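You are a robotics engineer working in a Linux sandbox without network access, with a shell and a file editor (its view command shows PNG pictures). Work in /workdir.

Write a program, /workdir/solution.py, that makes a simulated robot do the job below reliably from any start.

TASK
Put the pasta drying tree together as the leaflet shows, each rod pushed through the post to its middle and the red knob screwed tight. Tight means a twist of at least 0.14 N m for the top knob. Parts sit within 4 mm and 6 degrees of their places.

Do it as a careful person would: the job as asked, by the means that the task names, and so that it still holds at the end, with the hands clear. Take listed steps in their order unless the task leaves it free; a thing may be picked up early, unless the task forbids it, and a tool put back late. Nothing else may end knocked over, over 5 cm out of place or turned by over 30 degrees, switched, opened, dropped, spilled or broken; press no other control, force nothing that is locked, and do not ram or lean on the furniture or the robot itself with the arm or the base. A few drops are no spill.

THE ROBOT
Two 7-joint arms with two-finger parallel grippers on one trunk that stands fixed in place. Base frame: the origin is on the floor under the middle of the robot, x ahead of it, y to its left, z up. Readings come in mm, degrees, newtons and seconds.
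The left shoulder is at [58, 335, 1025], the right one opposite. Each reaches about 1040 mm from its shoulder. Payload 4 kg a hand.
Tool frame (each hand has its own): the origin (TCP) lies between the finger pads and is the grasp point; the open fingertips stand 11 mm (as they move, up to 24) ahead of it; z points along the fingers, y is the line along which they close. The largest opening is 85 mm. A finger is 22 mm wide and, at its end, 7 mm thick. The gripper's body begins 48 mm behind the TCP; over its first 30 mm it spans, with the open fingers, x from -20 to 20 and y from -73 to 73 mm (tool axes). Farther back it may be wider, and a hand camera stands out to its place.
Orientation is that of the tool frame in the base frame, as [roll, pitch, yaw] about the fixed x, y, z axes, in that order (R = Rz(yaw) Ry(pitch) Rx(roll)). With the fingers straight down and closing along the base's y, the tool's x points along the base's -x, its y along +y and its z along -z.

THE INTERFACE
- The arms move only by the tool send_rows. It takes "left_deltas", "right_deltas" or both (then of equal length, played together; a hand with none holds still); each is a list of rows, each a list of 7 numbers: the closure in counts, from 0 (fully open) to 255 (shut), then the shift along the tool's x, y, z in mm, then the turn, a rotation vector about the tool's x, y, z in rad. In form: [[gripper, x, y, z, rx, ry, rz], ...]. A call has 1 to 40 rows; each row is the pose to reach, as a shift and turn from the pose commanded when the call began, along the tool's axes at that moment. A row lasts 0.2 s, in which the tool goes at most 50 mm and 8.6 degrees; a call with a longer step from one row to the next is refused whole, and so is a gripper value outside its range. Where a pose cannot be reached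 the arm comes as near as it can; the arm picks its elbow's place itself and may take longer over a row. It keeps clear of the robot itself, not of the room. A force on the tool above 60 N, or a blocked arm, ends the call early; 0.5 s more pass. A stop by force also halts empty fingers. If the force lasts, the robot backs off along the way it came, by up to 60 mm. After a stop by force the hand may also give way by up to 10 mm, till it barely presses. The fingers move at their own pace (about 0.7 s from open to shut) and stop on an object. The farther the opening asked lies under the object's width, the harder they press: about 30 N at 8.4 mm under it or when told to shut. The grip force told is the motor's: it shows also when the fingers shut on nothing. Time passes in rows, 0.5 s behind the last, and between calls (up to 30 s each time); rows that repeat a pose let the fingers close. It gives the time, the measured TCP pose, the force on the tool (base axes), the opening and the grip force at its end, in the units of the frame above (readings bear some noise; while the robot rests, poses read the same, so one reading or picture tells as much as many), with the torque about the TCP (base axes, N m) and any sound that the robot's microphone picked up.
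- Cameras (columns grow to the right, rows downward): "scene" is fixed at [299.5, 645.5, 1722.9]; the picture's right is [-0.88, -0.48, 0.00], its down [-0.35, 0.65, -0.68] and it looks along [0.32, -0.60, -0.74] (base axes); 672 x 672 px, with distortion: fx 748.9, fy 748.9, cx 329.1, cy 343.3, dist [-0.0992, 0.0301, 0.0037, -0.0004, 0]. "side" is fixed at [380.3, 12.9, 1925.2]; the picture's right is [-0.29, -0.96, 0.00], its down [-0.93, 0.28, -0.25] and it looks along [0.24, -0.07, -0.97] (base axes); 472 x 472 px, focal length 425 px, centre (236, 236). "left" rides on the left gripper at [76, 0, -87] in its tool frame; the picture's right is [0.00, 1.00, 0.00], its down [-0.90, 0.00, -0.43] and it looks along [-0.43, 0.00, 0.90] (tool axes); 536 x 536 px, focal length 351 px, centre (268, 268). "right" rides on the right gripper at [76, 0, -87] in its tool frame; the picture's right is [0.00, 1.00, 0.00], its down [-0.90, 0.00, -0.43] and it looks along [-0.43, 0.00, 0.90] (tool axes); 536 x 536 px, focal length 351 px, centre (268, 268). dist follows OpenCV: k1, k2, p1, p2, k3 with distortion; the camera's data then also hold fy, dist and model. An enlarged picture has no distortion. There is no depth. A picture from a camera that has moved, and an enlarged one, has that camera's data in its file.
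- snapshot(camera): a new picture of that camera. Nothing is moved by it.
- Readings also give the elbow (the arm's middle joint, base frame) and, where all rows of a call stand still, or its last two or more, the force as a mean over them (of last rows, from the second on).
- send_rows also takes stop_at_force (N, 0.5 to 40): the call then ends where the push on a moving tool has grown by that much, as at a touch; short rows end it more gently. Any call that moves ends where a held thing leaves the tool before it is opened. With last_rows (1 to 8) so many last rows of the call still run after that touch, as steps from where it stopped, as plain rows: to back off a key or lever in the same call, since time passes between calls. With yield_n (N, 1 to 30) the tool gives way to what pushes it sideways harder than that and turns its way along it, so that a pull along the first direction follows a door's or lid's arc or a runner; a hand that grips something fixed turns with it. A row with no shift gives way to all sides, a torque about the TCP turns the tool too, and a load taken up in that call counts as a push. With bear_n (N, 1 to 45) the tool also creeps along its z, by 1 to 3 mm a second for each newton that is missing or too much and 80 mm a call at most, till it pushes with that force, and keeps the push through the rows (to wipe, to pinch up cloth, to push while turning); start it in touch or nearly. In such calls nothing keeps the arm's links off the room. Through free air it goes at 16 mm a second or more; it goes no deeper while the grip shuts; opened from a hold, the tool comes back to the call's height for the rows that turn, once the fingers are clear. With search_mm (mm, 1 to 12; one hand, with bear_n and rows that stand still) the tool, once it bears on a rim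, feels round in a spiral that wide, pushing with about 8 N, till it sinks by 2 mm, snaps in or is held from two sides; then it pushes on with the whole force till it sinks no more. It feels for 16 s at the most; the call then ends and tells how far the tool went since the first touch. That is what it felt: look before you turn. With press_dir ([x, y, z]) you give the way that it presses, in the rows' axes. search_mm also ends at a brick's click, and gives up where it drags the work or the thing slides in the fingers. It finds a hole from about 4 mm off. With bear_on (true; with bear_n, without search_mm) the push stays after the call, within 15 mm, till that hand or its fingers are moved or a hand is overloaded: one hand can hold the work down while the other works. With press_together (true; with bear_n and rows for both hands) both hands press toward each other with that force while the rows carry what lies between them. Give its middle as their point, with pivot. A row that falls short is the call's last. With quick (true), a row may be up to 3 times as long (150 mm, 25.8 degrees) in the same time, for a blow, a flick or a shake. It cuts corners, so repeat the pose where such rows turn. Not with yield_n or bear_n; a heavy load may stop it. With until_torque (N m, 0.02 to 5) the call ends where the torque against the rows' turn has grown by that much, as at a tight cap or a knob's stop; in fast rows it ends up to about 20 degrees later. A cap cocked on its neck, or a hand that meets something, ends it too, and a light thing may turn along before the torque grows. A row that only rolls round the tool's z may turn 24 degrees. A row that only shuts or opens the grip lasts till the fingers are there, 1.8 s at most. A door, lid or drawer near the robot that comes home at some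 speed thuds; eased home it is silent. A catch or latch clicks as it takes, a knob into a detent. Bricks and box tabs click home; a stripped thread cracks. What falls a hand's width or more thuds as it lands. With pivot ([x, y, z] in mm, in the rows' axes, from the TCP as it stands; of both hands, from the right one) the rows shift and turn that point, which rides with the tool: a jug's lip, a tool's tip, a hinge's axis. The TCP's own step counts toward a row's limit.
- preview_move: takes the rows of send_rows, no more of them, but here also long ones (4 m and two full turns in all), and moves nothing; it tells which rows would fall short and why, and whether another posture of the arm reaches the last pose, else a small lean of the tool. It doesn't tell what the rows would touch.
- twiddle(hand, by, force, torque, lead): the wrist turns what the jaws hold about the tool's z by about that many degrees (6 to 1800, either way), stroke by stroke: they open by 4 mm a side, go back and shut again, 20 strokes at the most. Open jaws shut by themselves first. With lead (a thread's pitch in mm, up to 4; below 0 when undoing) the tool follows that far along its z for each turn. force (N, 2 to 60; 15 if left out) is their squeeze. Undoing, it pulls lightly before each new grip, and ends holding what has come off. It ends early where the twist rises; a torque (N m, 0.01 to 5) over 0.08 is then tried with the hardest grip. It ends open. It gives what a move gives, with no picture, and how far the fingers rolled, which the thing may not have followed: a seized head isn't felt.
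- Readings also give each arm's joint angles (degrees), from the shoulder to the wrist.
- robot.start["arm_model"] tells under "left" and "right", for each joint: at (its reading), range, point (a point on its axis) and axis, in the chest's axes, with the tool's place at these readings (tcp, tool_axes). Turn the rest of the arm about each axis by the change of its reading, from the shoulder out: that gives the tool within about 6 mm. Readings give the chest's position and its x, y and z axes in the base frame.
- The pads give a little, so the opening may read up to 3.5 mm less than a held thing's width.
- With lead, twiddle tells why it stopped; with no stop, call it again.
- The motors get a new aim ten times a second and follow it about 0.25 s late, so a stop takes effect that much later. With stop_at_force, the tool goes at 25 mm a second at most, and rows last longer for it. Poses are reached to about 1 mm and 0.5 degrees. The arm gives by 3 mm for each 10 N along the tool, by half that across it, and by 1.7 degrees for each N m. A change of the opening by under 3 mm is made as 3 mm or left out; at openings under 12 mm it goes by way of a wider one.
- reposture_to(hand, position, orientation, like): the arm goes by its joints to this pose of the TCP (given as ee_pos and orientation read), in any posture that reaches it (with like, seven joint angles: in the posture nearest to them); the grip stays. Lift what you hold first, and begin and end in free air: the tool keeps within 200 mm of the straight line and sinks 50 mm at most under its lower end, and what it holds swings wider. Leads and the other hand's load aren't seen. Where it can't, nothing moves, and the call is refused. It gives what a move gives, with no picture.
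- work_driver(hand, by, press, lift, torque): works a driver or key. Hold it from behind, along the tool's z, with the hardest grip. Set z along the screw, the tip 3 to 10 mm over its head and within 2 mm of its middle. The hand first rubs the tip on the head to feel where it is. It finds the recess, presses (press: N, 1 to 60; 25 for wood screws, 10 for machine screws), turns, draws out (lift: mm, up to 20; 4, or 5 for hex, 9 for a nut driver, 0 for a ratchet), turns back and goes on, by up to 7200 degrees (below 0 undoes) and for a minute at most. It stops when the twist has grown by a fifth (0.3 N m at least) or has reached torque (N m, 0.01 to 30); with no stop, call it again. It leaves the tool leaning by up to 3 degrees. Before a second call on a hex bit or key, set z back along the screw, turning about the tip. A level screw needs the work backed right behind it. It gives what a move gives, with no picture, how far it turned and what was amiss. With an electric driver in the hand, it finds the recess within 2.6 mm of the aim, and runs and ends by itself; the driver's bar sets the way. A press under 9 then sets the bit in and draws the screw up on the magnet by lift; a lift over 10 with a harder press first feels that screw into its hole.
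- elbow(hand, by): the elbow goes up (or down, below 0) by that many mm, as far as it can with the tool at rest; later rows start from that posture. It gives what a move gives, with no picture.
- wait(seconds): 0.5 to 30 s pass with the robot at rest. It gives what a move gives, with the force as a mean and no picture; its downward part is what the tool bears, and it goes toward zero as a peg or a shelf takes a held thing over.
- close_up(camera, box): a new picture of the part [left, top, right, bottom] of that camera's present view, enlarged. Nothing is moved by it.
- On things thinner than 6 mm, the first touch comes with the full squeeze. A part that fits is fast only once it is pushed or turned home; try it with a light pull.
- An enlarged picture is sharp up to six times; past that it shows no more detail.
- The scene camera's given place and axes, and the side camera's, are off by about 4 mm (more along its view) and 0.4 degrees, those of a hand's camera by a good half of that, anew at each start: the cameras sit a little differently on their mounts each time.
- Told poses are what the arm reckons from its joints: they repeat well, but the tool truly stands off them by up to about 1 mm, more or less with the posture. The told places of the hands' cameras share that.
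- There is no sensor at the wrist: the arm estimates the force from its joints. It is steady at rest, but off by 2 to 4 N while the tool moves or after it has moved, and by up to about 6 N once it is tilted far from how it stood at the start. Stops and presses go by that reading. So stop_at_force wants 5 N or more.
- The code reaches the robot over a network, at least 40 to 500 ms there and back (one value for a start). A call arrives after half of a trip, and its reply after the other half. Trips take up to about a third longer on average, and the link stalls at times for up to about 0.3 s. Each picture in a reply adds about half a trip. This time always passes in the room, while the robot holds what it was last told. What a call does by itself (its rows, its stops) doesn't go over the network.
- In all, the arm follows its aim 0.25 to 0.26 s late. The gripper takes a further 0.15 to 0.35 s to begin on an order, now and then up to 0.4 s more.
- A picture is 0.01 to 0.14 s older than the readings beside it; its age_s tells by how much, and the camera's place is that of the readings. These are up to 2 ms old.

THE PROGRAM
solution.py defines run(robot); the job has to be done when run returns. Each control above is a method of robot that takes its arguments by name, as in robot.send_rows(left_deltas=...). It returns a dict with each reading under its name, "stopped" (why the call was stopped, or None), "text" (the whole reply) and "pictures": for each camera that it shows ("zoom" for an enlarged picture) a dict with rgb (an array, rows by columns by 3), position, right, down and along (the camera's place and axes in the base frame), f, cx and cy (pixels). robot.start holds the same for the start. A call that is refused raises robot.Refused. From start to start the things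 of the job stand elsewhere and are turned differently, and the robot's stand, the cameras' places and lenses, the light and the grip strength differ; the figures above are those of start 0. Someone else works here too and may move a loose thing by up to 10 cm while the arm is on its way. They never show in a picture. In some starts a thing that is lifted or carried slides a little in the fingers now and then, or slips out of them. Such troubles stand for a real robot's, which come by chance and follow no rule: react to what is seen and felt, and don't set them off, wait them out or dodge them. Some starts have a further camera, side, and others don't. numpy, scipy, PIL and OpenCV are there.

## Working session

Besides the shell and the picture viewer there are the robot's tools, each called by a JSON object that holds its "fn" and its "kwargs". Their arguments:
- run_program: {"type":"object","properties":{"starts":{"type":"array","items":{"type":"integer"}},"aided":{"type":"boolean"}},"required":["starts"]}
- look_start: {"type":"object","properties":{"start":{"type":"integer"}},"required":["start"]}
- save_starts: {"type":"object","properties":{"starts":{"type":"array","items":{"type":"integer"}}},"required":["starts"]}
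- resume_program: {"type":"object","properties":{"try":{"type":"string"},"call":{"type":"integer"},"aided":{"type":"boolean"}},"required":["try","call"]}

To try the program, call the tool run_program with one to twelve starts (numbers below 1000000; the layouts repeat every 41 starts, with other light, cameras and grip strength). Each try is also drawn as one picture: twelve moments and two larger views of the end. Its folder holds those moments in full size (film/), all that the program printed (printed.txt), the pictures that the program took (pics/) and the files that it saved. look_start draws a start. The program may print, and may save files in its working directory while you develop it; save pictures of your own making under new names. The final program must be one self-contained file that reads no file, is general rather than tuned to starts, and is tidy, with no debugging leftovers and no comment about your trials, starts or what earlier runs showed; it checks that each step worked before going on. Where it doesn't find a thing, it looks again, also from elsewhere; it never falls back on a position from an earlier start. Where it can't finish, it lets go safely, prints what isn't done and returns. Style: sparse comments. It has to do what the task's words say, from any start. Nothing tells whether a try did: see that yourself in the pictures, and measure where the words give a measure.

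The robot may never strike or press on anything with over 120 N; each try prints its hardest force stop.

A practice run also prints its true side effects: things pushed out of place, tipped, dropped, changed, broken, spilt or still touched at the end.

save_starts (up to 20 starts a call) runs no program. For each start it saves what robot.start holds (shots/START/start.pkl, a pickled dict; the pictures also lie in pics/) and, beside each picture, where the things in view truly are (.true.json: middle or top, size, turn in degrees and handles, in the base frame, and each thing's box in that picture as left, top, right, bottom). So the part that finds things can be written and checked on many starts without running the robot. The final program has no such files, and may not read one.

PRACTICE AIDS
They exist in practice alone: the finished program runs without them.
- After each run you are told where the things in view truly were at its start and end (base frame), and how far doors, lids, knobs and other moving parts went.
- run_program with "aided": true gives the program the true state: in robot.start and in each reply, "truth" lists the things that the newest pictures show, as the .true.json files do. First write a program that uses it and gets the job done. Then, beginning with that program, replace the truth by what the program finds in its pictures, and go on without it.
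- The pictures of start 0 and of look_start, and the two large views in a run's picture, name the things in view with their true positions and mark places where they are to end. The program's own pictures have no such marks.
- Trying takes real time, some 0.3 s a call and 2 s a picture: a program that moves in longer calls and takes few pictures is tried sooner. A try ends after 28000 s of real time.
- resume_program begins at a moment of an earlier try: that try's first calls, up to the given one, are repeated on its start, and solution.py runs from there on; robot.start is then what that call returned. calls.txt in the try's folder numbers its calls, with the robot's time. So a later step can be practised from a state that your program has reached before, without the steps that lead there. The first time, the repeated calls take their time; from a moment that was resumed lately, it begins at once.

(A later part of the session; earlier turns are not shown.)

```bash
cd /workdir && cat src/f_scene.py
```

```text
# ---------------------------------------------------------------- moving among the things

MARGIN, STANDOFF = 28.0, 80.0
Plan = namedtuple('Plan', 'cost arm part hold grip pick place lead')


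def shifts(side):
    return [np.array([-back, out * side, up], float)
            for up, back, out in itertools.product((0, 50, 130, 260), (0, 110, 220), (0, 130))]


def detours(start, goal, side):
    """Routes as lists of stops, the shortest first."""
    middle = nudged(start, twist_between(start, goal) / 2)
    routes = [(0, [goal])]
    for shift in shifts(side)[1:]:
        a, m, b = (shifted(T, shift) for T in (start, middle, goal))
        for stops in ([a, b, goal], [m, goal], [a, goal], [b, goal]):
            legs = np.diff([T[:3, 3] for T in [start] + stops], axis=0)
            routes.append((np.linalg.norm(legs, axis=1).sum() + 40 * len(stops) - shift[0], stops))
    return [stops for _, stops in sorted(routes, key=lambda route: route[0])]


def connect(start, goal, clear, tries, rng):
    """Postures that lead from one to another by clear, straight moves of the joints."""
    if clear(start, goal):
        return [goal]
    trees = [[start]], [[goal]]
    for n in range(tries):
        via = np.clip(start + rng.random() * (goal - start) + rng.normal(0, 10 + n / 6, 7), *LIMITS.T)
        if not clear(via, via):
            continue
        paths = [min(tree, key=lambda path: np.linalg.norm(path[-1] - via)) for tree in trees]
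        joined = [clear(path[-1], via) for path in paths]
        if all(joined):
            rest, way = paths[0][1:] + [via] + paths[1][::-1], [start]
            while rest:
                k = next(k for k in range(len(rest))[::-1] if not k or clear(way[-1], rest[k]))
                way, rest = way + [rest[k]], rest[k + 1:]
            return way[1:]
        for tree, path in itertools.compress(zip(trees, paths), joined):
            tree.append(path + [via])
    return []


class Scene:
    """What is known to stand where, and how the hands move and look among it."""

    def __init__(self, robot):
        self.robot = robot
        readings = dict(robot.start)
        self.arms = [Arm(robot, name, readings) for name in ('left', 'right')]
        self.foot = self.post = self.knob = None
        self.boards, self.loose, self.fitted = [], [], []
        self.table = block(pose(), (300, -1500, 0), (1600, 1500, TABLE))
        self.unseen = [block(pose(), (300, -1500, 0), (1600, 1500, TABLE + 80))]
        self.bounds = [block(pose(), (-600, -1500, 0), (1600, 1500, TABLE + 50)),
                       block(pose(), (-600, -1500, 1560), (1600, 1500, 2000)),
                       block(pose(), (-600, -1500, 0), (40, 1500, 2000))]
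        self.bounds += [link(arm.shoulder * [1, 1, 0], arm.shoulder + 60 * UP, 60) for arm in self.arms]
        self.rng = np.random.default_rng(0)
        self.tries, self.margin = 40, MARGIN

    def other(self, arm):
        return self.arms[arm is self.arms[0]]

    def parts(self):
        return [part for part in (self.foot, self.post, self.knob, *self.loose, *self.fitted) if part]

    def obstacles(self, *skip):
        return [self.table] + self.unseen + [
            box for thing in self.boards + self.parts() if thing not in skip for box in thing.blocks()]

    def around(self, arm):
        return self.obstacles(arm.held) + placed(np.eye(4), self.other(arm).blocks(), 15)

    def free(self, arm, start, stops, blocks):
        """Whether straight moves keep their distance; they may begin and end close to things."""
        poses = [start] + between(start, stops, 20, 5)
        room = clearance(poses, skin(arm.hand()), blocks)
        ramp = 3.0 * np.arange(len(poses))
        needed = np.minimum(self.margin, np.minimum(room[0] + ramp, max(room[-1], 4) + ramp[::-1]) - 1)
        return (room >= needed).all() and arm.comfort(*poses[:0:-3]) > -8

    def room(self, arm, hand, joints, blocks):
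        """How far an arm and its load stay from things and from itself, in each posture."""
        upper, fore, tool = arm.links(joints)
        bone = np.arange(0, -301, -20)[:, None] * UP
        return np.min([clearance(tool, hand, blocks + self.bounds),
                       clearance(inv(upper) @ tool, hand, [link(0 * UP, -UPPER_ARM * UP, 55)]),
                       clearance(upper, bone, blocks, 115.0) - 55, clearance(fore, bone, blocks, 115.0) - 55], 0)

    def portals(self, arm, T, blocks):
        """Poses in free air near T."""
        hand = skin(arm.hand())
        near = [T, along(T, -60)] + [shifted(T, shift) for shift in sorted(shifts(arm.side), key=np.linalg.norm)[1:]]
        return (P for P in near if arm.comfort(P) > 0 and clearance([P], hand, blocks + self.bounds)[0] > MARGIN)

    def glide(self, arm, goal, then):
        """Takes a hand to a goal along straight lines, if the arm can follow them."""
        blocks = self.around(arm)
        routes = (stops for stops in detours(arm.goal, goal, arm.side)
                  if arm.comfort(*stops) > 0 and self.free(arm, arm.goal, stops, blocks))
        with suppress(NoWay):
            for stops in itertools.islice(routes, 4):
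                if arm.follows(stops + then):
                    arm.go(*stops)
                    return True
        return False

    def swing(self, arm, goal, then, keep_off):
        """Takes a hand to a goal by the joints, into an easy posture."""
        blocks, hand = self.around(arm), skin(arm.hand())
        entries = (P for P in self.portals(arm, goal, blocks) if self.free(arm, P, [goal], blocks))
        for entry in itertools.islice(entries, 3):
            joints, comfort = arm.ease([entry] + between(entry, [goal] + then, 40, 10))
            room = self.room(arm, hand, joints, blocks + keep_off)
            merit = np.minimum(comfort, 25) + np.minimum(room, 50) / 2 - (
                np.abs(joints[:, [2, 4, 6]]).sum(1) + np.abs(joints - arm.joints).max(1)) / 15
            merit[(comfort <= 0) | (room < 10)] = -np.inf
            for _ in range(2):
                best = joints[merit.argmax()]
                with suppress(NoWay):
                    if merit.max() > -np.inf and self.reach(arm, best, entry) and arm.follows([goal] + then):
                        if entry is not goal:
                            arm.go(goal)
                        return True
                merit[np.abs(joints - best).max(1) < 35] = -np.inf
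        return False

    def reach(self, arm, joints, T):
        """Takes an arm out into free air and on by its joints to a posture there."""
        blocks, hand = self.around(arm), skin(arm.hand())
        exits = (P for P in self.portals(arm, arm.goal, blocks) if self.free(arm, arm.goal, [P], blocks))
        for P in itertools.islice(exits, 4):
            if P is arm.goal:
                break
            if arm.follows([P]):
                arm.go(P)
                break
        ends = np.array([arm.joints, joints])
        tight = self.room(arm, hand, ends, blocks)

        def clear(a, b):
            steps = np.linspace(a, b, int(np.abs(b - a).max() / 1.5) + 1)
            needed = np.minimum(MARGIN, (tight + np.abs(steps[:, None] - ends).max(2)).min(1) - 1)
            return all((self.room(arm, hand, steps[::k], blocks) >= needed[::k]).all() for k in (8, 1))
        way = connect(*ends, clear, self.tries, self.rng)
        for n, posture in enumerate(way, 1):
            arm.bend(posture, T if n == len(way) else None)
        return bool(way)

    def move(self, arm, goal, then=(), keep_off=(), tries=200, margin=MARGIN):
        self.tries, self.margin = tries, margin
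        glide = partial(self.glide, arm, goal, list(then))
        swing = partial(self.swing, arm, goal, list(then), list(keep_off))
        near = (np.array(apart(arm.goal, goal)) < (150, 20)).all()
        return (near or arm.held) and glide() and not arm.cramped or swing() or glide()

    def travel(self, arm, goal, *then, keep_off=()):
        """Takes a hand to a goal, in a posture from which it can go on through the further poses."""
        other, move = self.other(arm), partial(self.move, arm, goal, then, keep_off)
        if move(tries=40):
            return
        if not other.held and other.exit is None and apart(other.goal, other.rest)[0] > 5:
            self.move(other, other.rest)
        if not (move() or move(margin=MARGIN / 2)):
            arm.barred.append(goal)
            raise NoWay(f'the {arm.name} hand finds no way')

    def leave(self, arm):
        if arm.exit is not None:
            goal, arm.exit = arm.exit, None
            arm.go(goal, step=20)

    def look(self, arm, points=None, things=None):
        """A picture from a hand, enlarged to the points."""
        if points is None:
            picture = self.robot.snapshot(camera=arm.name)['pictures'][arm.name]
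        else:
            lens = self.robot.start['pictures'][arm.name]
            size = len(lens['rgb'])
            seen = apply(inv(arm.pose @ CAMERA), points)
            uv = np.clip(size / 2 + lens['f'] * seen[:, :2] / np.maximum(seen[:, 2:], 20), 0, size)
            half = np.clip(np.ptp(uv, axis=0).max() / 2 + 16, size / 12, size / 2 - 1)
            middle = np.clip((uv.min(0) + uv.max(0)) / 2, half + .5, size - half - .5)
            box = np.r_[middle - half, middle + half].tolist()
            picture = self.robot.close_up(camera=arm.name, box=box)['pictures']['zoom']
        return View(picture, arm, self.arms + (self.parts() if things is None else things))

    def watch(self, arm, points, course, elevation, distance, skip=(), keep_off=(), roll=0.0):
        """Brings a camera to where it sees the points, as nearly as it can from the given side."""
        arm.opening = WIDE
        other, hand = self.other(arm), skin(arm.hand())
        busy = placed(np.eye(4), other.blocks() + list(keep_off), 15) if other.held or keep_off else []
        screens = self.obstacles(*skip) + (other.blocks() if busy else [])
        options = []
        for aside, rise, back in itertools.product(range(-60, 61, 15), (0, -8, 12, 25), (0, 70)):
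            T = aim(points.mean(0), course + aside, min(elevation + rise, 75), distance + back, roll)
            comfort = arm.comfort(T)
            if comfort > 3 and clearance([T], hand, self.obstacles() + self.bounds[1:] + busy)[0] > MARGIN + 2:
                hidden = 1 - unhidden((T @ CAMERA)[:3, 3], points, screens).mean()
                options.append((abs(aside) + 1.5 * abs(rise) + back / 5 + 150 * hidden - min(comfort, 20), T))
        for _ in range(min(len(options), 3)):
            _, T = min(options, key=lambda option: option[0] + 100 * arm.shuns(option[1]))
            try:
                return self.travel(arm, T, keep_off=keep_off)
            except NoWay:
                continue
        raise NoWay(f'the {arm.name} camera finds no place to look from')

    def usable(self, arm, hold, kind, frames, blocks, leads, spins=None):
        """The tool poses at which an arm can have this hold on a part in one of the frames, with their costs."""
        hand, found = skin(hand_blocks(kind.opening)), []
        for (T, lead), spin in itertools.product(zip(frames, leads), spins or kind.spins):
            tool = T @ gripping(hold, spin)
            if tool[2, 2] > .3 or abs(tool[2, 1]) > .55 and not spins:
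                continue
            path = [tool, shifted(tool, lead / 2), shifted(tool, lead), along(tool, -STANDOFF / 2), along(tool, -STANDOFF)]
            comfort = arm.comfort(*path[::2])
            if comfort > 0:
                room = clearance(path, hand, blocks, 12.0)
                if room.min() > .5:
                    cost = 40 * abs(tool[2, 1]) + 60 * arm.shuns(*path[2::2]) + max(-arm.side * tool[1, 3] - 100, 0) / 5
                    found.append((cost - min(comfort, 25) - room.min(), inv(tool) @ T, tool, lead))
        return found

    def choose(self, parts, spots, leads, extra=()):
        """Which arm takes which part how, so that it can bring it to one of the spots from its lead."""
        kind, plans = type(parts[0]), []
        for rank, hold in enumerate(kind.holds):
            if plans and min(plan.cost for plan in plans) < 5 * rank - 60:
                break
            for arm in self.arms:
                places = self.usable(arm, hold, kind, spots, self.obstacles(*parts) + list(extra), leads)
                for part in parts if places else ():
                    picks = self.usable(arm, hold, kind, part.frames(), self.obstacles(part) + list(extra), [20 * UP] * 2)
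                    plans += [Plan(5 * rank + a + b + np.dot(apart(pick, place), (.03, .1)),
                                   arm, part, hold, grip, pick, place, lead)
                              for a, grip, pick, _ in picks for b, _, place, lead in places]
        return min(plans, key=lambda plan: plan.cost, default=None)

    def grasp(self, plan):
        """Looks at a part once more from close by, and closes the jaws on it."""
        arm, part = plan.arm, plan.part
        part.pose = before = plan.pick @ plan.grip
        arm.opening = part.opening
        self.travel(arm, along(plan.pick, -STANDOFF), plan.pick)
        if refit([self.look(arm, part.corners())], part, 12, 4 * (part is not self.knob))[0] < .4:
            raise Trouble(f"the {part.name} isn't where it was")
        if apart(before, part.pose)[0] > 10:
            raise Trouble(f'the {part.name} has moved')
        self.close_on(arm, part, part.pose @ inv(plan.grip), plan.hold.rise > 10)
        arm.source = part.pose

    def close_on(self, arm, part, tool, low=False):
        arm.exit = arm.goal
        arm.go(along(tool, -35))
        if arm.feel(tool, 8) or low and arm.feel(shifted(tool, -6 * UP), 6, 1):
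            if apart(arm.pose, tool)[0] > 8:
                raise Trouble(f'the {arm.name} hand met something on its way to the {part.name}')
            arm.go(shifted(arm.goal, 1.5 * UP))
        arm.jaws(0)
        if not arm.grips(part):
            arm.jaws(part.opening)
            raise Trouble(f'the {arm.name} hand missed the {part.name}')
        arm.held, arm.grip = part, inv(arm.pose) @ part.pose

    def bring(self, plan):
        """Takes the part and carries it to its lead."""
        arm = plan.arm
        self.grasp(plan)
        arm.exit = None
        arm.go(shifted(arm.goal, 20 * UP), step=12)
        self.travel(arm, shifted(plan.place, plan.lead), plan.place)
        arm.exit = arm.goal

    def release(self, arm):
        part, arm.held = arm.held, None
        arm.jaws(part.opening)
        arm.exit = along(arm.goal, -STANDOFF)
        self.leave(arm)

    def set_down(self, arm, tool):
        arm.feel(shifted(tool, -1.5 * UP), 5, 3)
        self.release(arm)
```

```bash
cd /workdir && sed -n 1,300p src/g_job.py
```

```text
# ---------------------------------------------------------------- the job

ENTRY = ROD_HALF + POST_HALF
CENTRED = (2.2, 2.5, 2.8, 2.8)
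DIP = 0.016
TIGHT = 0.22


class Job(Scene):
    def __init__(self, robot):
        super().__init__(robot)
        self.standing = False
        self.offsets, self.finished = [], 0

    def hole(self, i):
        return self.post.pose @ frame(HOLES[i] * UP, hole_axis(i))

    def bore(self, i, rod, way):
        """Where a rod ends that goes this way through a hole. It dips a little, so that the post's play can't jam it."""
        hole = self.hole(i)
        axis = hole[:3, 2] * np.sign(hole[:3, 2] @ rod.axis)
        return frame(hole[:3, 3] + .3 * UP, axis - DIP * np.sign(axis @ way) * UP, rod.pose[:3, 0])

    def seat(self):
        return shifted(self.foot.pose, -SOCKET_DEPTH * UP)

    def top(self):
        return apply(self.post.pose if self.standing else self.seat(), POST_LENGTH * UP)

    def straighten(self):
        """Takes the post to stand upright in the foot, with its rods in it."""
        self.post.pose = self.seat()
        for i, rod in enumerate(self.fitted):
            rod.pose = along(self.hole(i), self.offsets[i])

    def follow_post(self):
        self.foot.pose = squared_up(pose(np.r_[self.post.pose[:2, 3], self.foot.middle[2]], self.post.pose[:3, :3]),
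                                    self.post.pose)

    def knob_is_on(self):
        return bool(self.standing and self.knob and tilt(self.knob.pose) < 15
                    and np.linalg.norm(self.knob.pose[:3, 3] - self.top() - 4 * UP) < 9)

    def nearer_arm(self, place):
        return min(self.arms, key=lambda arm: np.linalg.norm(place - arm.shoulder))

    # Looking round

    def pictures(self, sights):
        views = []
        for arm, place, course, elevation, distance in sights:
            try:
                self.watch(arm, np.array([place]), course, elevation, distance, self.parts() + self.boards)
                views.append(self.look(arm, things=[self.post] + self.fitted if self.standing else []))
            except NoWay:
                continue
        return views

    def lookouts(self):
        """Rounds of views: over each board, then round the foot, then far out."""
        centre = self.foot.middle if self.foot else np.array([700, 0, TABLE + FOOT_HEIGHT])
        places = [centre + 260 * arm.side * Y for arm in self.arms]
        if len(self.boards) == 2:
            places = sorted((.85 * board.middle + .15 * centre + 20 * UP for board in self.boards), key=lambda p: -p[1])
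        yield [(arm, place, course * arm.side, elevation, 490) for arm, place in zip(self.arms, places)
               for course, elevation in ((0, 72), (-50, 57))]
        yield [(arm, centre + 60 * arm.side * Y, course * arm.side, elevation, 440) for arm in self.arms
               for course, elevation in ((-70, 50), (-20, 60))]
        yield [(arm, place + 280 * arm.side * Y + 40 * X, course * arm.side, 58, 520)
               for arm, place in zip(self.arms, places) for course in (35, -5)]

    def prepare(self):
        """Finds the foot and the boards, and sets both cameras right by the foot."""
        views = []
        for sights in self.lookouts():
            views += self.pictures(sights)
            self.foot = find_foot(views)
            if self.foot:
                break
        else:
            raise Trouble("the foot isn't to be seen")
        self.boards = find_boards(views, self.foot)
        behind = max([self.foot.middle[0] + 200] + [board.corners()[:, 0].max() + 20 for board in self.boards])
        leaflet = block(pose(self.foot.middle * Y), (behind, -330, 0), (behind + 300, 330, TABLE + 290))
        self.unseen = self.unseen[:1] + [leaflet]
        for arm in self.arms:
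            views = []
            for course, elevation, distance, roll in ((-65, 48, 320, 0), (-25, 68, 320, -80), (-15, 55, 270, 0)):
                self.watch(arm, self.foot.corners()[1::2], course * arm.side, elevation, distance, [self.foot],
                           roll=roll * arm.side)
                views.append(self.look(arm, self.foot.corners(), []))
            calibrate(views, self.foot)
        self.survey()
        self.unseen = [leaflet]

    def survey(self, rounds=1):
        """Finds anew where everything is, from more and more sides while something is missing."""
        views = []
        for n, sights in enumerate(self.lookouts(), 1):
            views += self.pictures(sights)
            if n >= rounds and len(views) > 1 and self.identify(views):
                return

    def identify(self, views):
        if not shown_twice(refit(views, self.foot, 6, 3), .55):
            foot = find_foot(views)
            if not foot:
                return False
            self.foot.pose = squared_up(foot.pose, self.foot.pose)
        boards = find_boards(views, self.foot)
        self.boards = boards if len(boards) >= len(self.boards) else self.boards
        if self.standing:
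            self.straighten()
            if self.finished < 8:
                self.notice_rod()
        elif not self.notice_post(views):
            self.post = find_post(views)
        wanted = 8 - len(self.fitted)
        heights = [TABLE + 29] + [TABLE + 100] * (len(views) > 4 and self.standing)
        self.loose = find_rods(views, self.fitted, heights)[:wanted] if wanted else []
        for part in self.loose + [self.post] * bool(self.post and not self.standing):
            part.settle()
        self.locate_knob(views)
        return self.post and self.knob and len(self.loose) == wanted

    def notice_post(self, views):
        """Whether the post stands in the foot, and which way round."""
        fits = []
        for quarter in (0, 90):
            post = Post(nudged(self.seat(), (0, 0, 0, 0, 0, quarter)))
            for view in views:
                view.screens = [(thing, box) for thing, box in view.screens if thing is not self.post]
            sweep(views, post, post.pose, (0, 4, 1), (1, 4, 1), (2, 6, 1))
            shares = polish(views, (post, post.pose, (1.5, 1.5, 2, .5, .5, 1)), slack=1)[0]
            if np.sort(shares)[-min(len(views), 2)] > .55 and abs(post.pose[2, 3] - self.seat()[2, 3]) < 3.5:
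                fits.append((shares.sum(), post))
        if fits:
            self.post, self.standing = max(fits, key=lambda fit: fit[0])[1], True
            self.follow_post()
            self.straighten()
        return self.standing

    def notice_rod(self):
        """Looks from the side whether a rod was left in the next hole."""
        i = self.finished
        if len(self.fitted) == i:
            self.fitted.append(Rod(self.hole(i)))
            self.offsets.append(0.0)
        try:
            self.review_rods([i], int(ENTRY))
        except Missing:
            del self.fitted[i], self.offsets[i]

    def locate_knob(self, views):
        spots = [place for place in red_spots(views)
                 if place[2] < TABLE + 75 or np.linalg.norm((place - self.foot.middle)[:2]) < 150]
        if self.knob_is_on() or self.knob and any(np.linalg.norm(place - self.knob.middle) < 9 for place in spots):
            return
        self.knob, tried = None, []
        for place in spots:
            if len(tried) < 3 and not self.knob and all(np.linalg.norm(place - old) > 25 for old in tried):
                tried.append(place)
                self.knob = self.examine_knob(place)
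        if not self.knob and self.finished == 8:
            arm = self.nearer_arm(self.top())
            self.watch(arm, self.around_top(), -70 * arm.side, 14, 300, [self.post] + self.fitted)
            with suppress(Missing):
                self.knob_gap(arm)

    def examine_knob(self, place):
        points = Knob(pose(place - Knob.centre * UP)).corners()
        near, views = self.nearer_arm(place), []
        for arm, swing in ((near, 45), (near, -45), (near, 0), (self.other(near), 0)):
            try:
                self.watch(arm, points, bearing(place - arm.shoulder) + swing, 38, 270, self.boards)
            except NoWay:
                continue
            views.append(self.look(arm, points))
            knob = orient_knob(views, place) if len(views) > 2 else None
            if knob:
                knob.settle()
                return knob
        return None

    # Handling

    def plan_for(self, kind, spots, leads, extra=(), side=0):
        """A plan for a part of this kind, best from one side. One that can't be taken as it lies is laid out anew."""
        for _ in range(4):
            parts = [part for part in [self.post, self.knob] + self.loose if isinstance(part, kind)]
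            if not parts:
                raise Trouble(f'no {kind.name} is to be seen')
            handy = [part for part in parts if side * (part.middle - self.foot.middle)[1] > 0]
            plan = handy and self.choose(handy, spots, leads, extra) or self.choose(parts, spots, leads, extra)
            if plan:
                return plan
            if not any(self.lay_out(part, spots, leads, extra) for part in parts):
                break
        raise Trouble(f"the {kind.name} can't be taken the right way")

    def rests(self, part):
        """Frames in which a part can rest in a free place on a board."""
        things = [box for board in self.boards for box in board.blocks()[1:]]
        things += [box for thing in self.parts() if thing is not part for box in thing.blocks()]
        knob = isinstance(part, Knob)
        places = []
        for board, x, y in itertools.product(self.boards, (-110, -50, 0, 110) if knob else (0,), (-95, -80, 0, 80)):
            place, way = apply(board.pose, (x, y, 0)), board.pose[:3, 0] * np.sign(board.pose[0, 0])
            room = clearance([frame(place + part.width / 2 * UP - part.centre * way, way)],
                             skin(part.blocks(pose())), things)[0]
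            if room > 12:
                places.append((min(room, 40) + min(np.linalg.norm(place - self.foot.middle), 200) - place[0] / 3,
                               place, way))
        places = sorted(places, key=lambda place: -place[0])[:2]
        if knob:
            yield from (pose(place) for _, place, _ in places)
        for (_, place, way), swing in itertools.product(places, (180, 150, -150, 120, -120, 0, 30, -30) if knob else (0,)):
            axis = turn(UP, swing) @ way
            yield frame(place + part.width / 2 * UP - part.centre * axis, axis)

    def lay_out(self, part, spots, leads, extra):
        """Moves a part to where it can be taken the right way."""
        options = []
        for rest in self.rests(part):
            sequel = self.choose([type(part)(rest)], spots, leads, extra)
            plan = sequel and self.choose([part], [rest], [40 * UP])
            if plan:
                options.append(plan._replace(cost=plan.cost + sequel.cost))
            if plan and plan.cost < -30:
                break
        if not options:
            return False
        plan = min(options, key=lambda option: option.cost)
        self.bring(plan)
        self.set_down(plan.arm, plan.place)
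        self.knob = None if part is self.knob else self.knob
        self.survey()
        return True

    def attend(self, plan, points, elevation, distance, skip):
        """Has the other hand's camera watch from the side."""
        helper, across = self.other(plan.arm), plan.place[:3, 1]
        course = bearing(across * np.sign(across @ (points.mean(0) - helper.shoulder)))
        self.watch(helper, points, course, elevation, distance, skip, placed(plan.place, plan.arm.hand()))

    def gauge(self, arm, base, points):
        """Measures the held part and what it goes into together, through both cameras."""
        part = arm.held
        if base is self.post:
            self.straighten()
        views = [self.look(self.other(arm), points), self.look(arm, points)]
        shares = fit_held(views, base, part, arm.pose)
        if shares.min() < .55:
            raise Trouble(f"the {(base, part)[shares.argmin()].name} isn't where it should be")
        arm.grip = inv(arm.pose) @ part.pose
        if base is self.post:
            self.follow_post()

    def dither(self, misses):
        """A small sideways shift, so that a repeated miss isn't repeated exactly."""
        return heading(self.rng.uniform(0, 360)) * 1.2 * (misses > 1)

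    def unmoved(self, arm, points):
        """Whether the post and the rod in the hand still show where they are taken to be."""
        view = self.look(self.other(arm), points)
        return all(polish([view], (part, pose(part.middle), (1, 1, 1, .5, .5, .5)))[0, 0] > .55
                   for part in (self.post, arm.held))

    def inspect(self, arm, points):
        """A picture of the standing tree, with the post fitted to it."""
        self.straighten()
        view = self.look(arm, points)
        facing = frame(self.post.pose[:3, 3], UP, view.eye - self.post.middle)
        if track([view], self.post, facing, (1.5, 1.5, .5, .3, .3, 1), (1, 12, .7))[0] < .4:
            raise Trouble("the post isn't where it should be")
        self.follow_post()
        return view

    # The steps

    def ready_knob(self):
        """Sees to it that the knob can still be taken, right way up, once the rods stand over it."""
        half = ROD_HALF / np.sqrt(2) + 15
        diagonal = nudged(self.seat(), (0, 0, 0, 0, 0, 45))
        crown = block(diagonal, (-half, -half, HOLES[0] - 20), (half, half, HOLES[-1] + 10))
        if not self.knob_is_on():
            self.plan_for(Knob, [pose(self.top() + 7 * UP)], [35 * UP], [crown])

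    def stand_post(self):
        if self.standing:
            return
        plan = self.plan_for(Post, [self.seat()], [(SOCKET_DEPTH + 35) * UP])
        arm, post = plan.arm, plan.part
        self.bring(plan)
        points = np.vstack([self.foot.corners()[1::2], apply(post.pose, [0 * UP, 90 * UP])])
        self.attend(plan, points, 32, 320, [self.foot, post])
        for attempt in range(5):
            self.gauge(arm, self.foot, points)
            seat = shifted(squared_up(self.seat(), post.pose), self.dither(attempt - 1))
            above = arm.carrying(shifted(seat, (SOCKET_DEPTH + 4) * UP))
```

```bash
cd /workdir && sed -n 300,600p src/g_job.py; cat dev/debug.py; cat dev/ed.py
```

```text
            above = arm.carrying(shifted(seat, (SOCKET_DEPTH + 4) * UP))
            arm.go(above, step=10)
            if attempt:
                arm.feel(arm.carrying(shifted(seat, -3 * UP)), 8, 2)
                if post.pose[2, 3] < seat[2, 3] + 3:
                    break
                arm.go(above, step=10)
        else:
            raise Trouble("the post doesn't go into the foot")
        self.release(arm)
        if not self.notice_post([self.look(self.other(arm), post.corners(), [self.foot])]):
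            raise Trouble("the post doesn't stand in the foot")

    def thread_rod(self, i):
        self.straighten()
        ways = Rod(self.hole(i)).frames()
        side = np.sign(wrap(bearing(self.foot.middle) - bearing(ways[0][:3, 2]), 180))
        plan = self.plan_for(Rod, ways, [-(ENTRY + 30) * way[:3, 2] for way in ways], side=side)
        arm, rod = plan.arm, plan.part
        self.bring(plan)
        near_hole = apply(self.post.pose, np.clip(HOLES[i] + np.array([-50, 0, 50]), 30, POST_LENGTH)[:, None] * UP)
        self.attend(plan, np.vstack([near_hole, apply(rod.pose, [s * ROD_HALF * UP for s in (-1, -.9, .5, 1)]),
                                     apply(plan.place @ plan.grip, [s * ROD_HALF * UP for s in (-1, 1)])]),
                    22, 380, [self.post, rod])
        for _ in range(7):
            self.gauge(arm, self.post, np.vstack([near_hole, apply(rod.pose, [-175 * UP, 175 * UP])]))
            bore = self.bore(i, rod, rod.axis)
            lead, mouth, inside = (arm.carrying(along(bore, depth - ENTRY)) for depth in (-30, -5, 14))
            if (np.array(apart(arm.goal, lead)) > (7, 3)).any():
                arm.go(lead, step=10)
                continue
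            if not (arm.feel(mouth, 7, 5) or arm.feel(inside, 6, 2)) and self.unmoved(
                    arm, np.vstack([near_hole, rod.corners()])):
                break
            arm.go(lead, step=10)
        else:
            raise Trouble(f"rod {i + 1} doesn't go into the post")
        self.loose.remove(rod)
        self.fitted.append(rod)
        self.offsets.append(0.0)
        arm.source = None
        pads = apply(inv(arm.grip), 12 * UP)[2]
        arm.feel(shifted(inside, (ENTRY - 14 - max(pads + 36, 0)) * bore[:3, 2]), 7, 5)
        self.offsets[i] = self.offset(i)
        self.release(arm)
        self.measure_rods(self.other(arm), [i])

    def offset(self, i):
        hole = self.hole(i)
        return (self.fitted[i].middle - hole[:3, 3]) @ hole[:3, 2]

    def span(self, indices):
        return np.vstack([apply(self.hole(i), (self.offsets[i] + np.array([[-165], [165]])) * UP) for i in indices])

    def measure_rods(self, arm, indices, reach=30):
        view = self.inspect(arm, self.span(indices))
        for i in indices:
            rod, hole = self.fitted[i], self.hole(i)
            rod.pose = along(hole, self.offsets[i])
            sweep([view], rod, hole, (0, 1.5, .5), (4, 2.5, .25))
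            slide([view], rod, reach, .4)
            if polish([view], (rod, hole, (.5, .2, 2, .4, .5, 0)))[0, 0] < .5:
                raise Missing(f"rod {i + 1} isn't to be seen in the post")
            self.offsets[i] = self.offset(i)

    def review_rods(self, indices, reach=30):
        """Measures parallel rods from the side."""
        across = np.cross(self.hole(indices[0])[:3, 2], UP)
        course = bearing(across * np.sign(across[0]))
        arm = self.arms[int(course > 0)]
        self.watch(arm, self.span(indices), course, 20, 370, [self.post] + self.fitted)
        self.measure_rods(arm, indices, reach)

    def shift_rod(self, i):
        """Slides a fitted rod toward its middle."""
        self.straighten()
        rod, plans = self.fitted[i], []
        shift = self.hole(i)[:3, 3] - rod.middle
        for way, hold, arm in itertools.product(rod.frames(), Rod.pushes, self.arms):
            plans += [Plan(cost, arm, rod, hold, grip, tool, shifted(tool, shift), shift) for cost, grip, tool, _
                      in self.usable(arm, hold, Rod, [way], self.obstacles(rod), [shift], range(-90, 91, 15))]
        if not plans:
            raise Trouble(f"rod {i + 1} can't be reached")
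        plan = min(plans, key=lambda plan: plan.cost - plan.hold.height / 10)
        arm = plan.arm
        arm.opening = rod.opening
        self.travel(arm, along(plan.pick, -STANDOFF), plan.pick, plan.place)
        self.close_on(arm, rod, plan.pick)
        arm.source = None
        bore = self.bore(i, rod, shift)
        arm.go(arm.carrying(along(bore, -shift @ bore[:3, 2])))
        arm.feel(arm.carrying(bore), 7, 3)
        self.offsets[i] = self.offset(i)
        self.release(arm)

    def fit_rod(self, i):
        if len(self.fitted) == i:
            self.thread_rod(i)
        for _ in range(6):
            if abs(self.offsets[i]) < CENTRED[-1]:
                self.finished = i + 1
                return
            self.shift_rod(i)
            self.review_rods([i])
        raise Trouble(f"rod {i + 1} can't be brought to its middle")

    def check_rods(self):
        for allowed in CENTRED:
            for first in (0, 1):
                self.review_rods(range(first, 8, 2))
            astray = np.flatnonzero(np.abs(self.offsets) > allowed)
            if not len(astray):
                return
            for i in astray:
                self.shift_rod(i)
        raise Trouble("the rods don't all stay at their middles")

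    def around_top(self):
        return self.top() + list(itertools.product((-22, 22), (-22, 22), (-35, 70)))

    def place_knob(self):
        self.straighten()
        self.post.riders = self.fitted[-2:]
        plan = self.plan_for(Knob, [pose(self.top() + 7 * UP)], [35 * UP])
        arm, knob = plan.arm, plan.part
        self.bring(plan)
        self.attend(plan, self.around_top(), 14, 270, [self.post, knob] + self.fitted)
        for attempt in range(5):
            self.gauge(arm, self.post, self.around_top())
            seat = frame(self.top() + self.dither(attempt - 1), self.post.axis, knob.pose[:3, 0])
            above = arm.carrying(along(seat, STUD + 4))
            arm.go(above, step=10)
            if attempt:
                arm.feel(arm.carrying(along(seat, 5)), 5, 1)
                if knob.pose[2, 3] < seat[2, 3] + STUD - 2.5:
                    break
                arm.go(above, step=10)
        else:
            raise Trouble("the knob doesn't go onto the stud")
        self.release(arm)
        self.knob_gap(self.other(arm))

    def knob_gap(self, arm):
        """How far the knob stands over the post."""
        view = self.inspect(arm, self.around_top())
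        self.knob.pose = frame(self.top() + 4 * UP, self.post.axis)
        sweep([view], self.knob, self.knob.pose, (2, 10, .5))
        if polish([view], (self.knob, self.knob.pose, (.4, .4, 3, 2, 2, 0)))[0, 0] < .5 or not self.knob_is_on():
            self.knob = None
            raise Missing("the knob isn't on the stud")
        return (self.knob.pose[:3, 3] - self.top()) @ self.post.axis

    def widest_stroke(self):
        """The arm that can turn the knob farthest in one go, and the courses between which it can."""
        hand, blocks, strokes = skin(hand_blocks(Knob.opening)), self.obstacles(self.knob), []
        courses = np.arange(120, -121, -10)
        for arm, hold in itertools.product(self.arms, Knob.holds[:2]):
            tools = [pose(self.top()) @ gripping(hold, course) for course in courses]
            comfort = np.array([arm.comfort(T) for T in tools]) * (clearance(tools, hand, blocks) > 3)
            for a, b in itertools.combinations(range(len(courses)), 2):
                if b - a < 11 and comfort[a:b + 1].min() > 5:
                    ease = min(comfort[a:b + 1].min(), 25) - abs(courses[[a, b]].mean() + 25 * arm.side) / 5
                    strokes.append((courses[a] - courses[b] + ease + hold.pitch, arm, hold, courses[a], courses[b]))
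        if not strokes:
            raise Trouble("the knob can't be turned")
        return max(strokes, key=lambda stroke: stroke[0])[1:]

    def foot_turned(self, arm):
        """Whether the foot has gone round with the knob."""
        before = self.foot.pose
        view = self.look(arm, self.foot.corners())
        seen = track([view], self.foot, before, (1, 1, .3, 0, 0, 1), (5, 14, .5), slack=1)[0] > .6
        if not seen or twist_between(before, self.foot.pose)[5] > -3:
            self.foot.pose = before
            return False
        self.straighten()
        return True

    def screw_knob(self):
        """Runs the knob down in strokes, then turns on in short steps till the twist stays up."""
        arm, hold, first, last = self.widest_stroke()
        helper, courses = self.other(arm), np.linspace(first, last, 10)

        def tool(course):
            return pose(self.top() + gap * UP) @ gripping(hold, course)

        def turn_to(course, step, **options):
            now = first + wrap(bearing(arm.goal[:3, 2]) - first)
            stops = [tool(c) for c in np.linspace(now, course, int(abs(course - now) / step) + 2)[1:]]
            return arm.play(between(arm.goal, stops, 20, 8.4), **options)

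        def twists():
            for course in courses[1:]:
                if turn_to(course, 4):
                    raise Trouble('the hand was stopped while it turned the knob')
                yield arm.read('ft_torque')[2]
        gap = 4
        swept = [box for course in courses[::3] for box in placed(tool(course), hand_blocks(Knob.opening))]
        self.watch(helper, self.around_top(), last - 50 if arm.side < 0 else first + 50, 14, 300,
                   [self.post, self.knob] + self.fitted, swept)
        gap = self.knob_gap(helper)
        arm.opening = Knob.opening
        self.travel(arm, along(tool(first), -STANDOFF), *map(tool, courses))
        arm.go(along(tool(first), -35))
        arm.exit = along(arm.goal, 35 - STANDOFF)
        if arm.feel(tool(first), 8):
            raise Trouble('the hand met something on its way to the knob')
        idle, advance = np.mean(list(twists())), THREAD * (first - last) / 360
        for n in range(int(2 * gap / advance) + 6):
            turn_to(first, 8)
            arm.exit = along(arm.goal, -STANDOFF)
            arm.jaws(0)
            if not arm.grips(self.knob):
                raise Trouble("the knob isn't between the fingers")
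            nearly_home = gap < advance + .4
            if nearly_home:
                felt = list(itertools.takewhile(lambda _: not self.foot_turned(helper), twists()))
                resisted = len(felt) < len(courses) - 1 or np.mean(felt) > idle + TIGHT
            else:
                resisted = turn_to(last, 7, until_torque=.45)
            arm.jaws(Knob.opening - 4)
            arm.exit = along(arm.goal, -STANDOFF)
            gap = self.knob_gap(helper) if resisted or n % 4 == 0 or gap < 1.5 else gap - advance
            if nearly_home and resisted and gap < .6:
                return self.leave(arm)
        raise Trouble("the knob doesn't come tight")

    def fit_knob(self):
        if not self.knob_is_on():
            self.place_knob()
        self.screw_knob()

    def clear_hands(self):
        for arm in self.arms:
            self.travel(arm, arm.rest)

    def let_go(self):
        """Puts down what a hand still holds and takes the hands out of the work."""
        for arm in self.arms:
            part = arm.held
            if part and not arm.grips(part):
                arm.held = None
                self.knob = None if part is self.knob else self.knob
                self.loose = [rod for rod in self.loose if rod is not part]
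            if arm.held and arm.source is not None:
                self.leave(arm)
                self.travel(arm, shifted(arm.source @ inv(arm.grip), 40 * UP))
                self.set_down(arm, arm.source @ inv(arm.grip))
            elif arm.held:
                self.release(arm)
            elif arm.opening == 0:
                arm.jaws((part or Knob).opening)
            self.leave(arm)


def run(robot):
    job = Job(robot)
    steps = [('find the parts', job.prepare), ('get the knob ready', job.ready_knob), ('stand the post', job.stand_post)]
    steps += [(f'fit rod {i + 1}', partial(job.fit_rod, i)) for i in range(8)]
    steps += [('screw the knob on', job.fit_knob), ('check the rods', job.check_rods), ('clear the hands', job.clear_hands)]
    for n, (name, step) in enumerate(steps):
        for attempt in range(7):
            try:
                if attempt:
                    job.let_go()
                if attempt and n:
                    job.survey(1 + attempt // 3)
                step()
                break
            except (Trouble, robot.Refused) as trouble:
                print(f'{name}: {trouble}')
        else:
            try:
                job.let_go()
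                job.clear_hands()
            except (Trouble, robot.Refused) as trouble:
                print(trouble)
            print('Not done:', ', '.join(name for name, _ in steps[n:]))
            return
    print('The tree is put together.')


# ---- dev hooks
import time as _t, traceback as _tb, json as _json
np.set_printoptions(precision=1, suppress=True, linewidth=200)
_LOG = open('log.txt', 'w')
_TRUTH = {}
_N = [0]
def log(*a):
    print(*a, file=_LOG, flush=True)
def _draw(v, parts, tag):
    im = v.rgb[..., ::-1].astype(np.uint8).copy()
    for part in parts:
        if part is not None:
            p, n = v.edges(part, part.pose)
            for u in v.project(apply(part.pose, p)):
                cv2.circle(im, tuple((u * 16).astype(int).tolist()), 12, (0, 255, 0), -1, cv2.LINE_AA, 4)
    _N[0] += 1
    cv2.imwrite(f'v{_N[0]:03d}_{tag}.jpg', im)
def _err(part):
    name, c = {Foot: ('marble foot', -15), Post: ('drilled post', 131), Rod: ('drying rod', 0), Knob: ('top knob', 20)}[type(part)]
    ts = _TRUTH.get(name)
    if not ts: return ''
    return min((apply(part.pose, c * UP) - t['centre'] for t in ts), key=np.linalg.norm)
class _Spy:
    def __init__(s, r): s.r = r; s.start = r.start; s.Refused = r.Refused; s.calls = 0; s.time = 0; s.q = {}
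    def __getattr__(s, k):
        f = getattr(s.r, k)
        def g(**kw):
            s.calls += 1
            try: rep = f(**kw)
            except s.Refused as e:
                log('  REFUSED', k, e, kw.get('hand'), s.q.get(kw.get('hand')), np.array(kw.get('like', [])), np.array(kw.get('position', []))); raise
            dt = rep.get('time', s.time) - s.time; s.time = rep.get('time', s.time)
            if k == 'reposture_to':
                q = np.array(rep[kw['hand'] + '_joint angles']); dq = np.abs(q - s.q.get(kw['hand'], q)).max()
                s.note = f'dq {dq:.0f} dt {dt:.1f} miss {np.abs(q - kw["like"]).max():.0f}'
            for h in ('left', 'right'):
                if h + '_joint angles' in rep: s.q[h] = np.array(rep[h + '_joint angles'])
            if rep.get('truth'):
                _TRUTH.clear()
                for t in rep['truth']: _TRUTH.setdefault(t['name'], []).append(t)
            if k == 'preview_move':
                if 'fall short' in rep['text']: log('  preview', s.calls, rep['text'][:200].replace('\n', ' '))
            else:
                extra = [l for l in rep['text'].split('\n') if l and not l.startswith(('time', 'left_', 'right_', 'chest', 'left joints', 'right joints'))] if k not in ('snapshot', 'close_up') else []
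                h = kw.get('hand') or ('left' if 'left_deltas' in kw else 'right')
                if extra or k == 'reposture_to' or 'until_torque' in kw or 'stop_at_force' in kw:
                    log(f'  {s.calls} {k[:4]} {h[0]}', rep.get(h + '_ee_pos'), 'F', rep.get(h + '_wrist_force'), 'M', rep.get(h + '_ft_torque'), rep.get(h + '_finger_gap'), np.round(rep.get(h + '_joint angles', [])).astype(int), ' '.join(extra)[:160], s.note if k == 'reposture_to' else '')
            return rep
        return g
_views = []
def _wrap(cls, name, after=None):
    f = getattr(cls, name)
    def g(self, *a, **k):
        t0 = _t.process_time(); n = len(_views)
        try: r = f(self, *a, **k)
        except Trouble as e:
            log(f'!! {name} call {self.robot.calls} t={self.robot.time}: {e}')
            if after and name in ('gauge', 'grasp', 'measure_rods', 'knob_gap'): after(self, None, _views[n:], *a)
            raise
        except Exception:
            log(_tb.format_exc()); raise
        if name != 'travel': log(f'{name} call {self.robot.calls} t={self.robot.time} cpu {_t.process_time() - t0:.1f}', after(self, r, _views[n:], *a) if after else '')
        return r
    setattr(cls, name, g)
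_look = Scene.look
def look(self, *a, **k):
    v = _look(self, *a, **k); _views.append(v)
    if len(_views) > 20: _views[-21] = None
    if len(_views) > 6 and _views[-7]: _views[-7].slopes = {}
    return v
Scene.look = look
_pol = polish
_SH = [None]
def polish(*a, **k):
    _SH[0] = r = _pol(*a, **k); return r
def _sh(): return np.round(100 * _SH[0]).astype(int).tolist()
import pickle as _pk
def _light(v):
    return dict(png=cv2.imencode('.png', v.rgb.astype(np.uint8))[1], lens=v.lens, camera=v.camera, tool=v.tool, name=v.arm.name,
                screens=[(getattr(t, 'name', ''), id(t), b) for t, b in v.screens])
def _dump(tag, vs, parts, **k):
    _pk.dump(dict(views=[_light(v) for v in vs], parts=[(type(p).__name__, id(p), p.pose) for p in parts], truth=dict(_TRUTH), **k),
             open(f'd{_N[0]:03d}_{tag}.pkl', 'wb'))
def _unmoved(self, r, vs, arm, pts):
    for v in vs: _draw(v, [self.post, arm.held], 'unmoved')
    return f'{r} {_sh()} base {_err(self.post)} held {_err(arm.held)}'
def _gauge(self, r, vs, arm, base, pts):
    _dump('gauge', vs, [base, arm.held], prior=arm.pose @ self._grip, tool=arm.pose)
    for v in vs: _draw(v, [base, arm.held], 'gauge')
    return f'{_sh()} base {_err(base)} held {_err(arm.held)} grip {twist_between(self._grip, arm.grip)} basetilt {tilt(base.pose):.1f}'
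def _grasp(self, r, vs, plan):
    self._grip = plan.grip
    for v in vs: _draw(v, [plan.part], 'grasp')
    return f'{_sh()} {_err(plan.part)} gap {plan.arm.gap}'
def _plan(self, p, vs, *a):
    return p and f'{p.arm.name} {p.hold} cost {p.cost:.0f} at {p.part.middle} pick {bearing(p.pick[:3,2]):.0f}/{np.degrees(-np.arcsin(.9999*p.pick[2,2])):.0f} place {bearing(p.place[:3,2]):.0f}/{np.degrees(-np.arcsin(p.place[2,2])):.0f} roll {np.degrees(np.arcsin(p.place[2,1])):.0f}'
def _ident(self, r, vs, views):
    for v in views: _draw(v, self.parts() + self.boards, 'survey')
    for v in vs: _draw(v, [self.knob], 'knob')
    return f'{bool(r)} foot {self.foot.middle} {bearing(self.foot.pose[:3,0]):.0f} post {self.post and self.post.middle} standing {self.standing} loose {len(self.loose)} odd {[r.middle for r in self.loose if abs(r.middle[2]-769)>.1]} fitted {len(self.fitted)} knob {self.knob and (self.knob.middle, round(tilt(self.knob.pose)), _err(self.knob))}'
def _meas(self, r, vs, arm, idx, *a):
    idx = [i for i in idx if i < len(self.fitted)]
    _dump('rods', vs, [self.post] + [self.fitted[i] for i in idx], idx=idx)
    for v in vs: _draw(v, [self.post] + [self.fitted[i] for i in idx], 'rods')
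    return f'{_sh()} {np.array(self.offsets)} {[_err(self.fitted[i]) for i in idx]}'
def _gap(self, r, vs, arm):
    for v in vs: _draw(v, [self.post, self.knob], 'gap')
    return f'{_sh()} {r} {[(t["centre"], t["yaw"]) for t in _TRUTH.get("top knob", []) + _TRUTH.get("drilled post", [])]}'
def _watch(self, r, vs, arm, pts, course, *a):
    z = (arm.pose @ CAMERA)[:3, 2]
    return f'{arm.name} wanted {course:.0f} got {bearing(z):.0f}/{-np.degrees(np.arcsin(z[2])) - 11:.0f} q {np.round(arm.read("joint angles")).astype(int)}'
_wrap(Job, 'gauge', _gauge); _wrap(Scene, 'grasp', _grasp); _wrap(Job, 'plan_for', _plan); _wrap(Job, 'identify', _ident)
_wrap(Job, 'unmoved', _unmoved); _wrap(Job, 'measure_rods', _meas); _wrap(Job, 'knob_gap', _gap); _wrap(Scene, 'watch', _watch)
_wrap(Job, 'widest_stroke', lambda s, r, v: (r[0].name, *r[1:]))
for _n in ('prepare', 'stand_post', 'thread_rod', 'place_knob', 'screw_knob', 'lay_out', 'let_go', 'check_rods'): _wrap(Job, _n)
def _quiet(name):
    f = getattr(Scene, name)
    def g(self, arm, *a, **k):
        t0 = _t.process_time(); r = f(self, arm, *a, **k)
        if not r or _t.process_time() - t0 > 1.5: log(f'  {name} {arm.name} {r} call {self.robot.calls} cpu {_t.process_time() - t0:.1f}')
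        return r
    setattr(Scene, name, g)
for _n in ('glide', 'swing', 'reach'): _quiet(_n)
def _ft(self, r, vs, arm):
    if _N[0] % 5 == 0 or r: _draw(vs[0], [self.foot], 'foot')
    return f'{r} {_sh()} {bearing(self.foot.pose[:3, 0]):.1f} Mz {self.other(arm).read("ft_torque")[2]} {[t["yaw"] for t in _TRUTH.get("marble foot", [])]}'
_wrap(Job, 'foot_turned', _ft)
_wrap(Job, 'shift_rod', lambda s, r, v, i: f'{i}')
_wrap(Scene, 'travel')
_run = run
def run(robot):
    spy = _Spy(robot); _run(spy); print('time', spy.time, 'calls', spy.calls, 'cpu', round(_t.process_time()), 'MB', __import__('resource').getrusage(0).ru_maxrss // 1000)
def sub(path, old, new):
    s = open(path).read()
    assert s.count(old) == 1, (path, old[:60], s.count(old))
    open(path, 'w').write(s.replace(old, new))
def cut(path, start, end, new):
    s = open(path).read()
    assert s.count(start) == 1, (path, start, s.count(start))
    a = s.index(start); b = s.index(end, a) if end else len(s)
    open(path, 'w').write(s[:a] + new + s[b:])
A, B, C, D, E, F, G = ('/workdir/src/%s.py' % n for n in 'a_geo b_parts c_arm d_vis e_find f_scene g_job'.split())
DBG = '/workdir/dev/debug.py'
```

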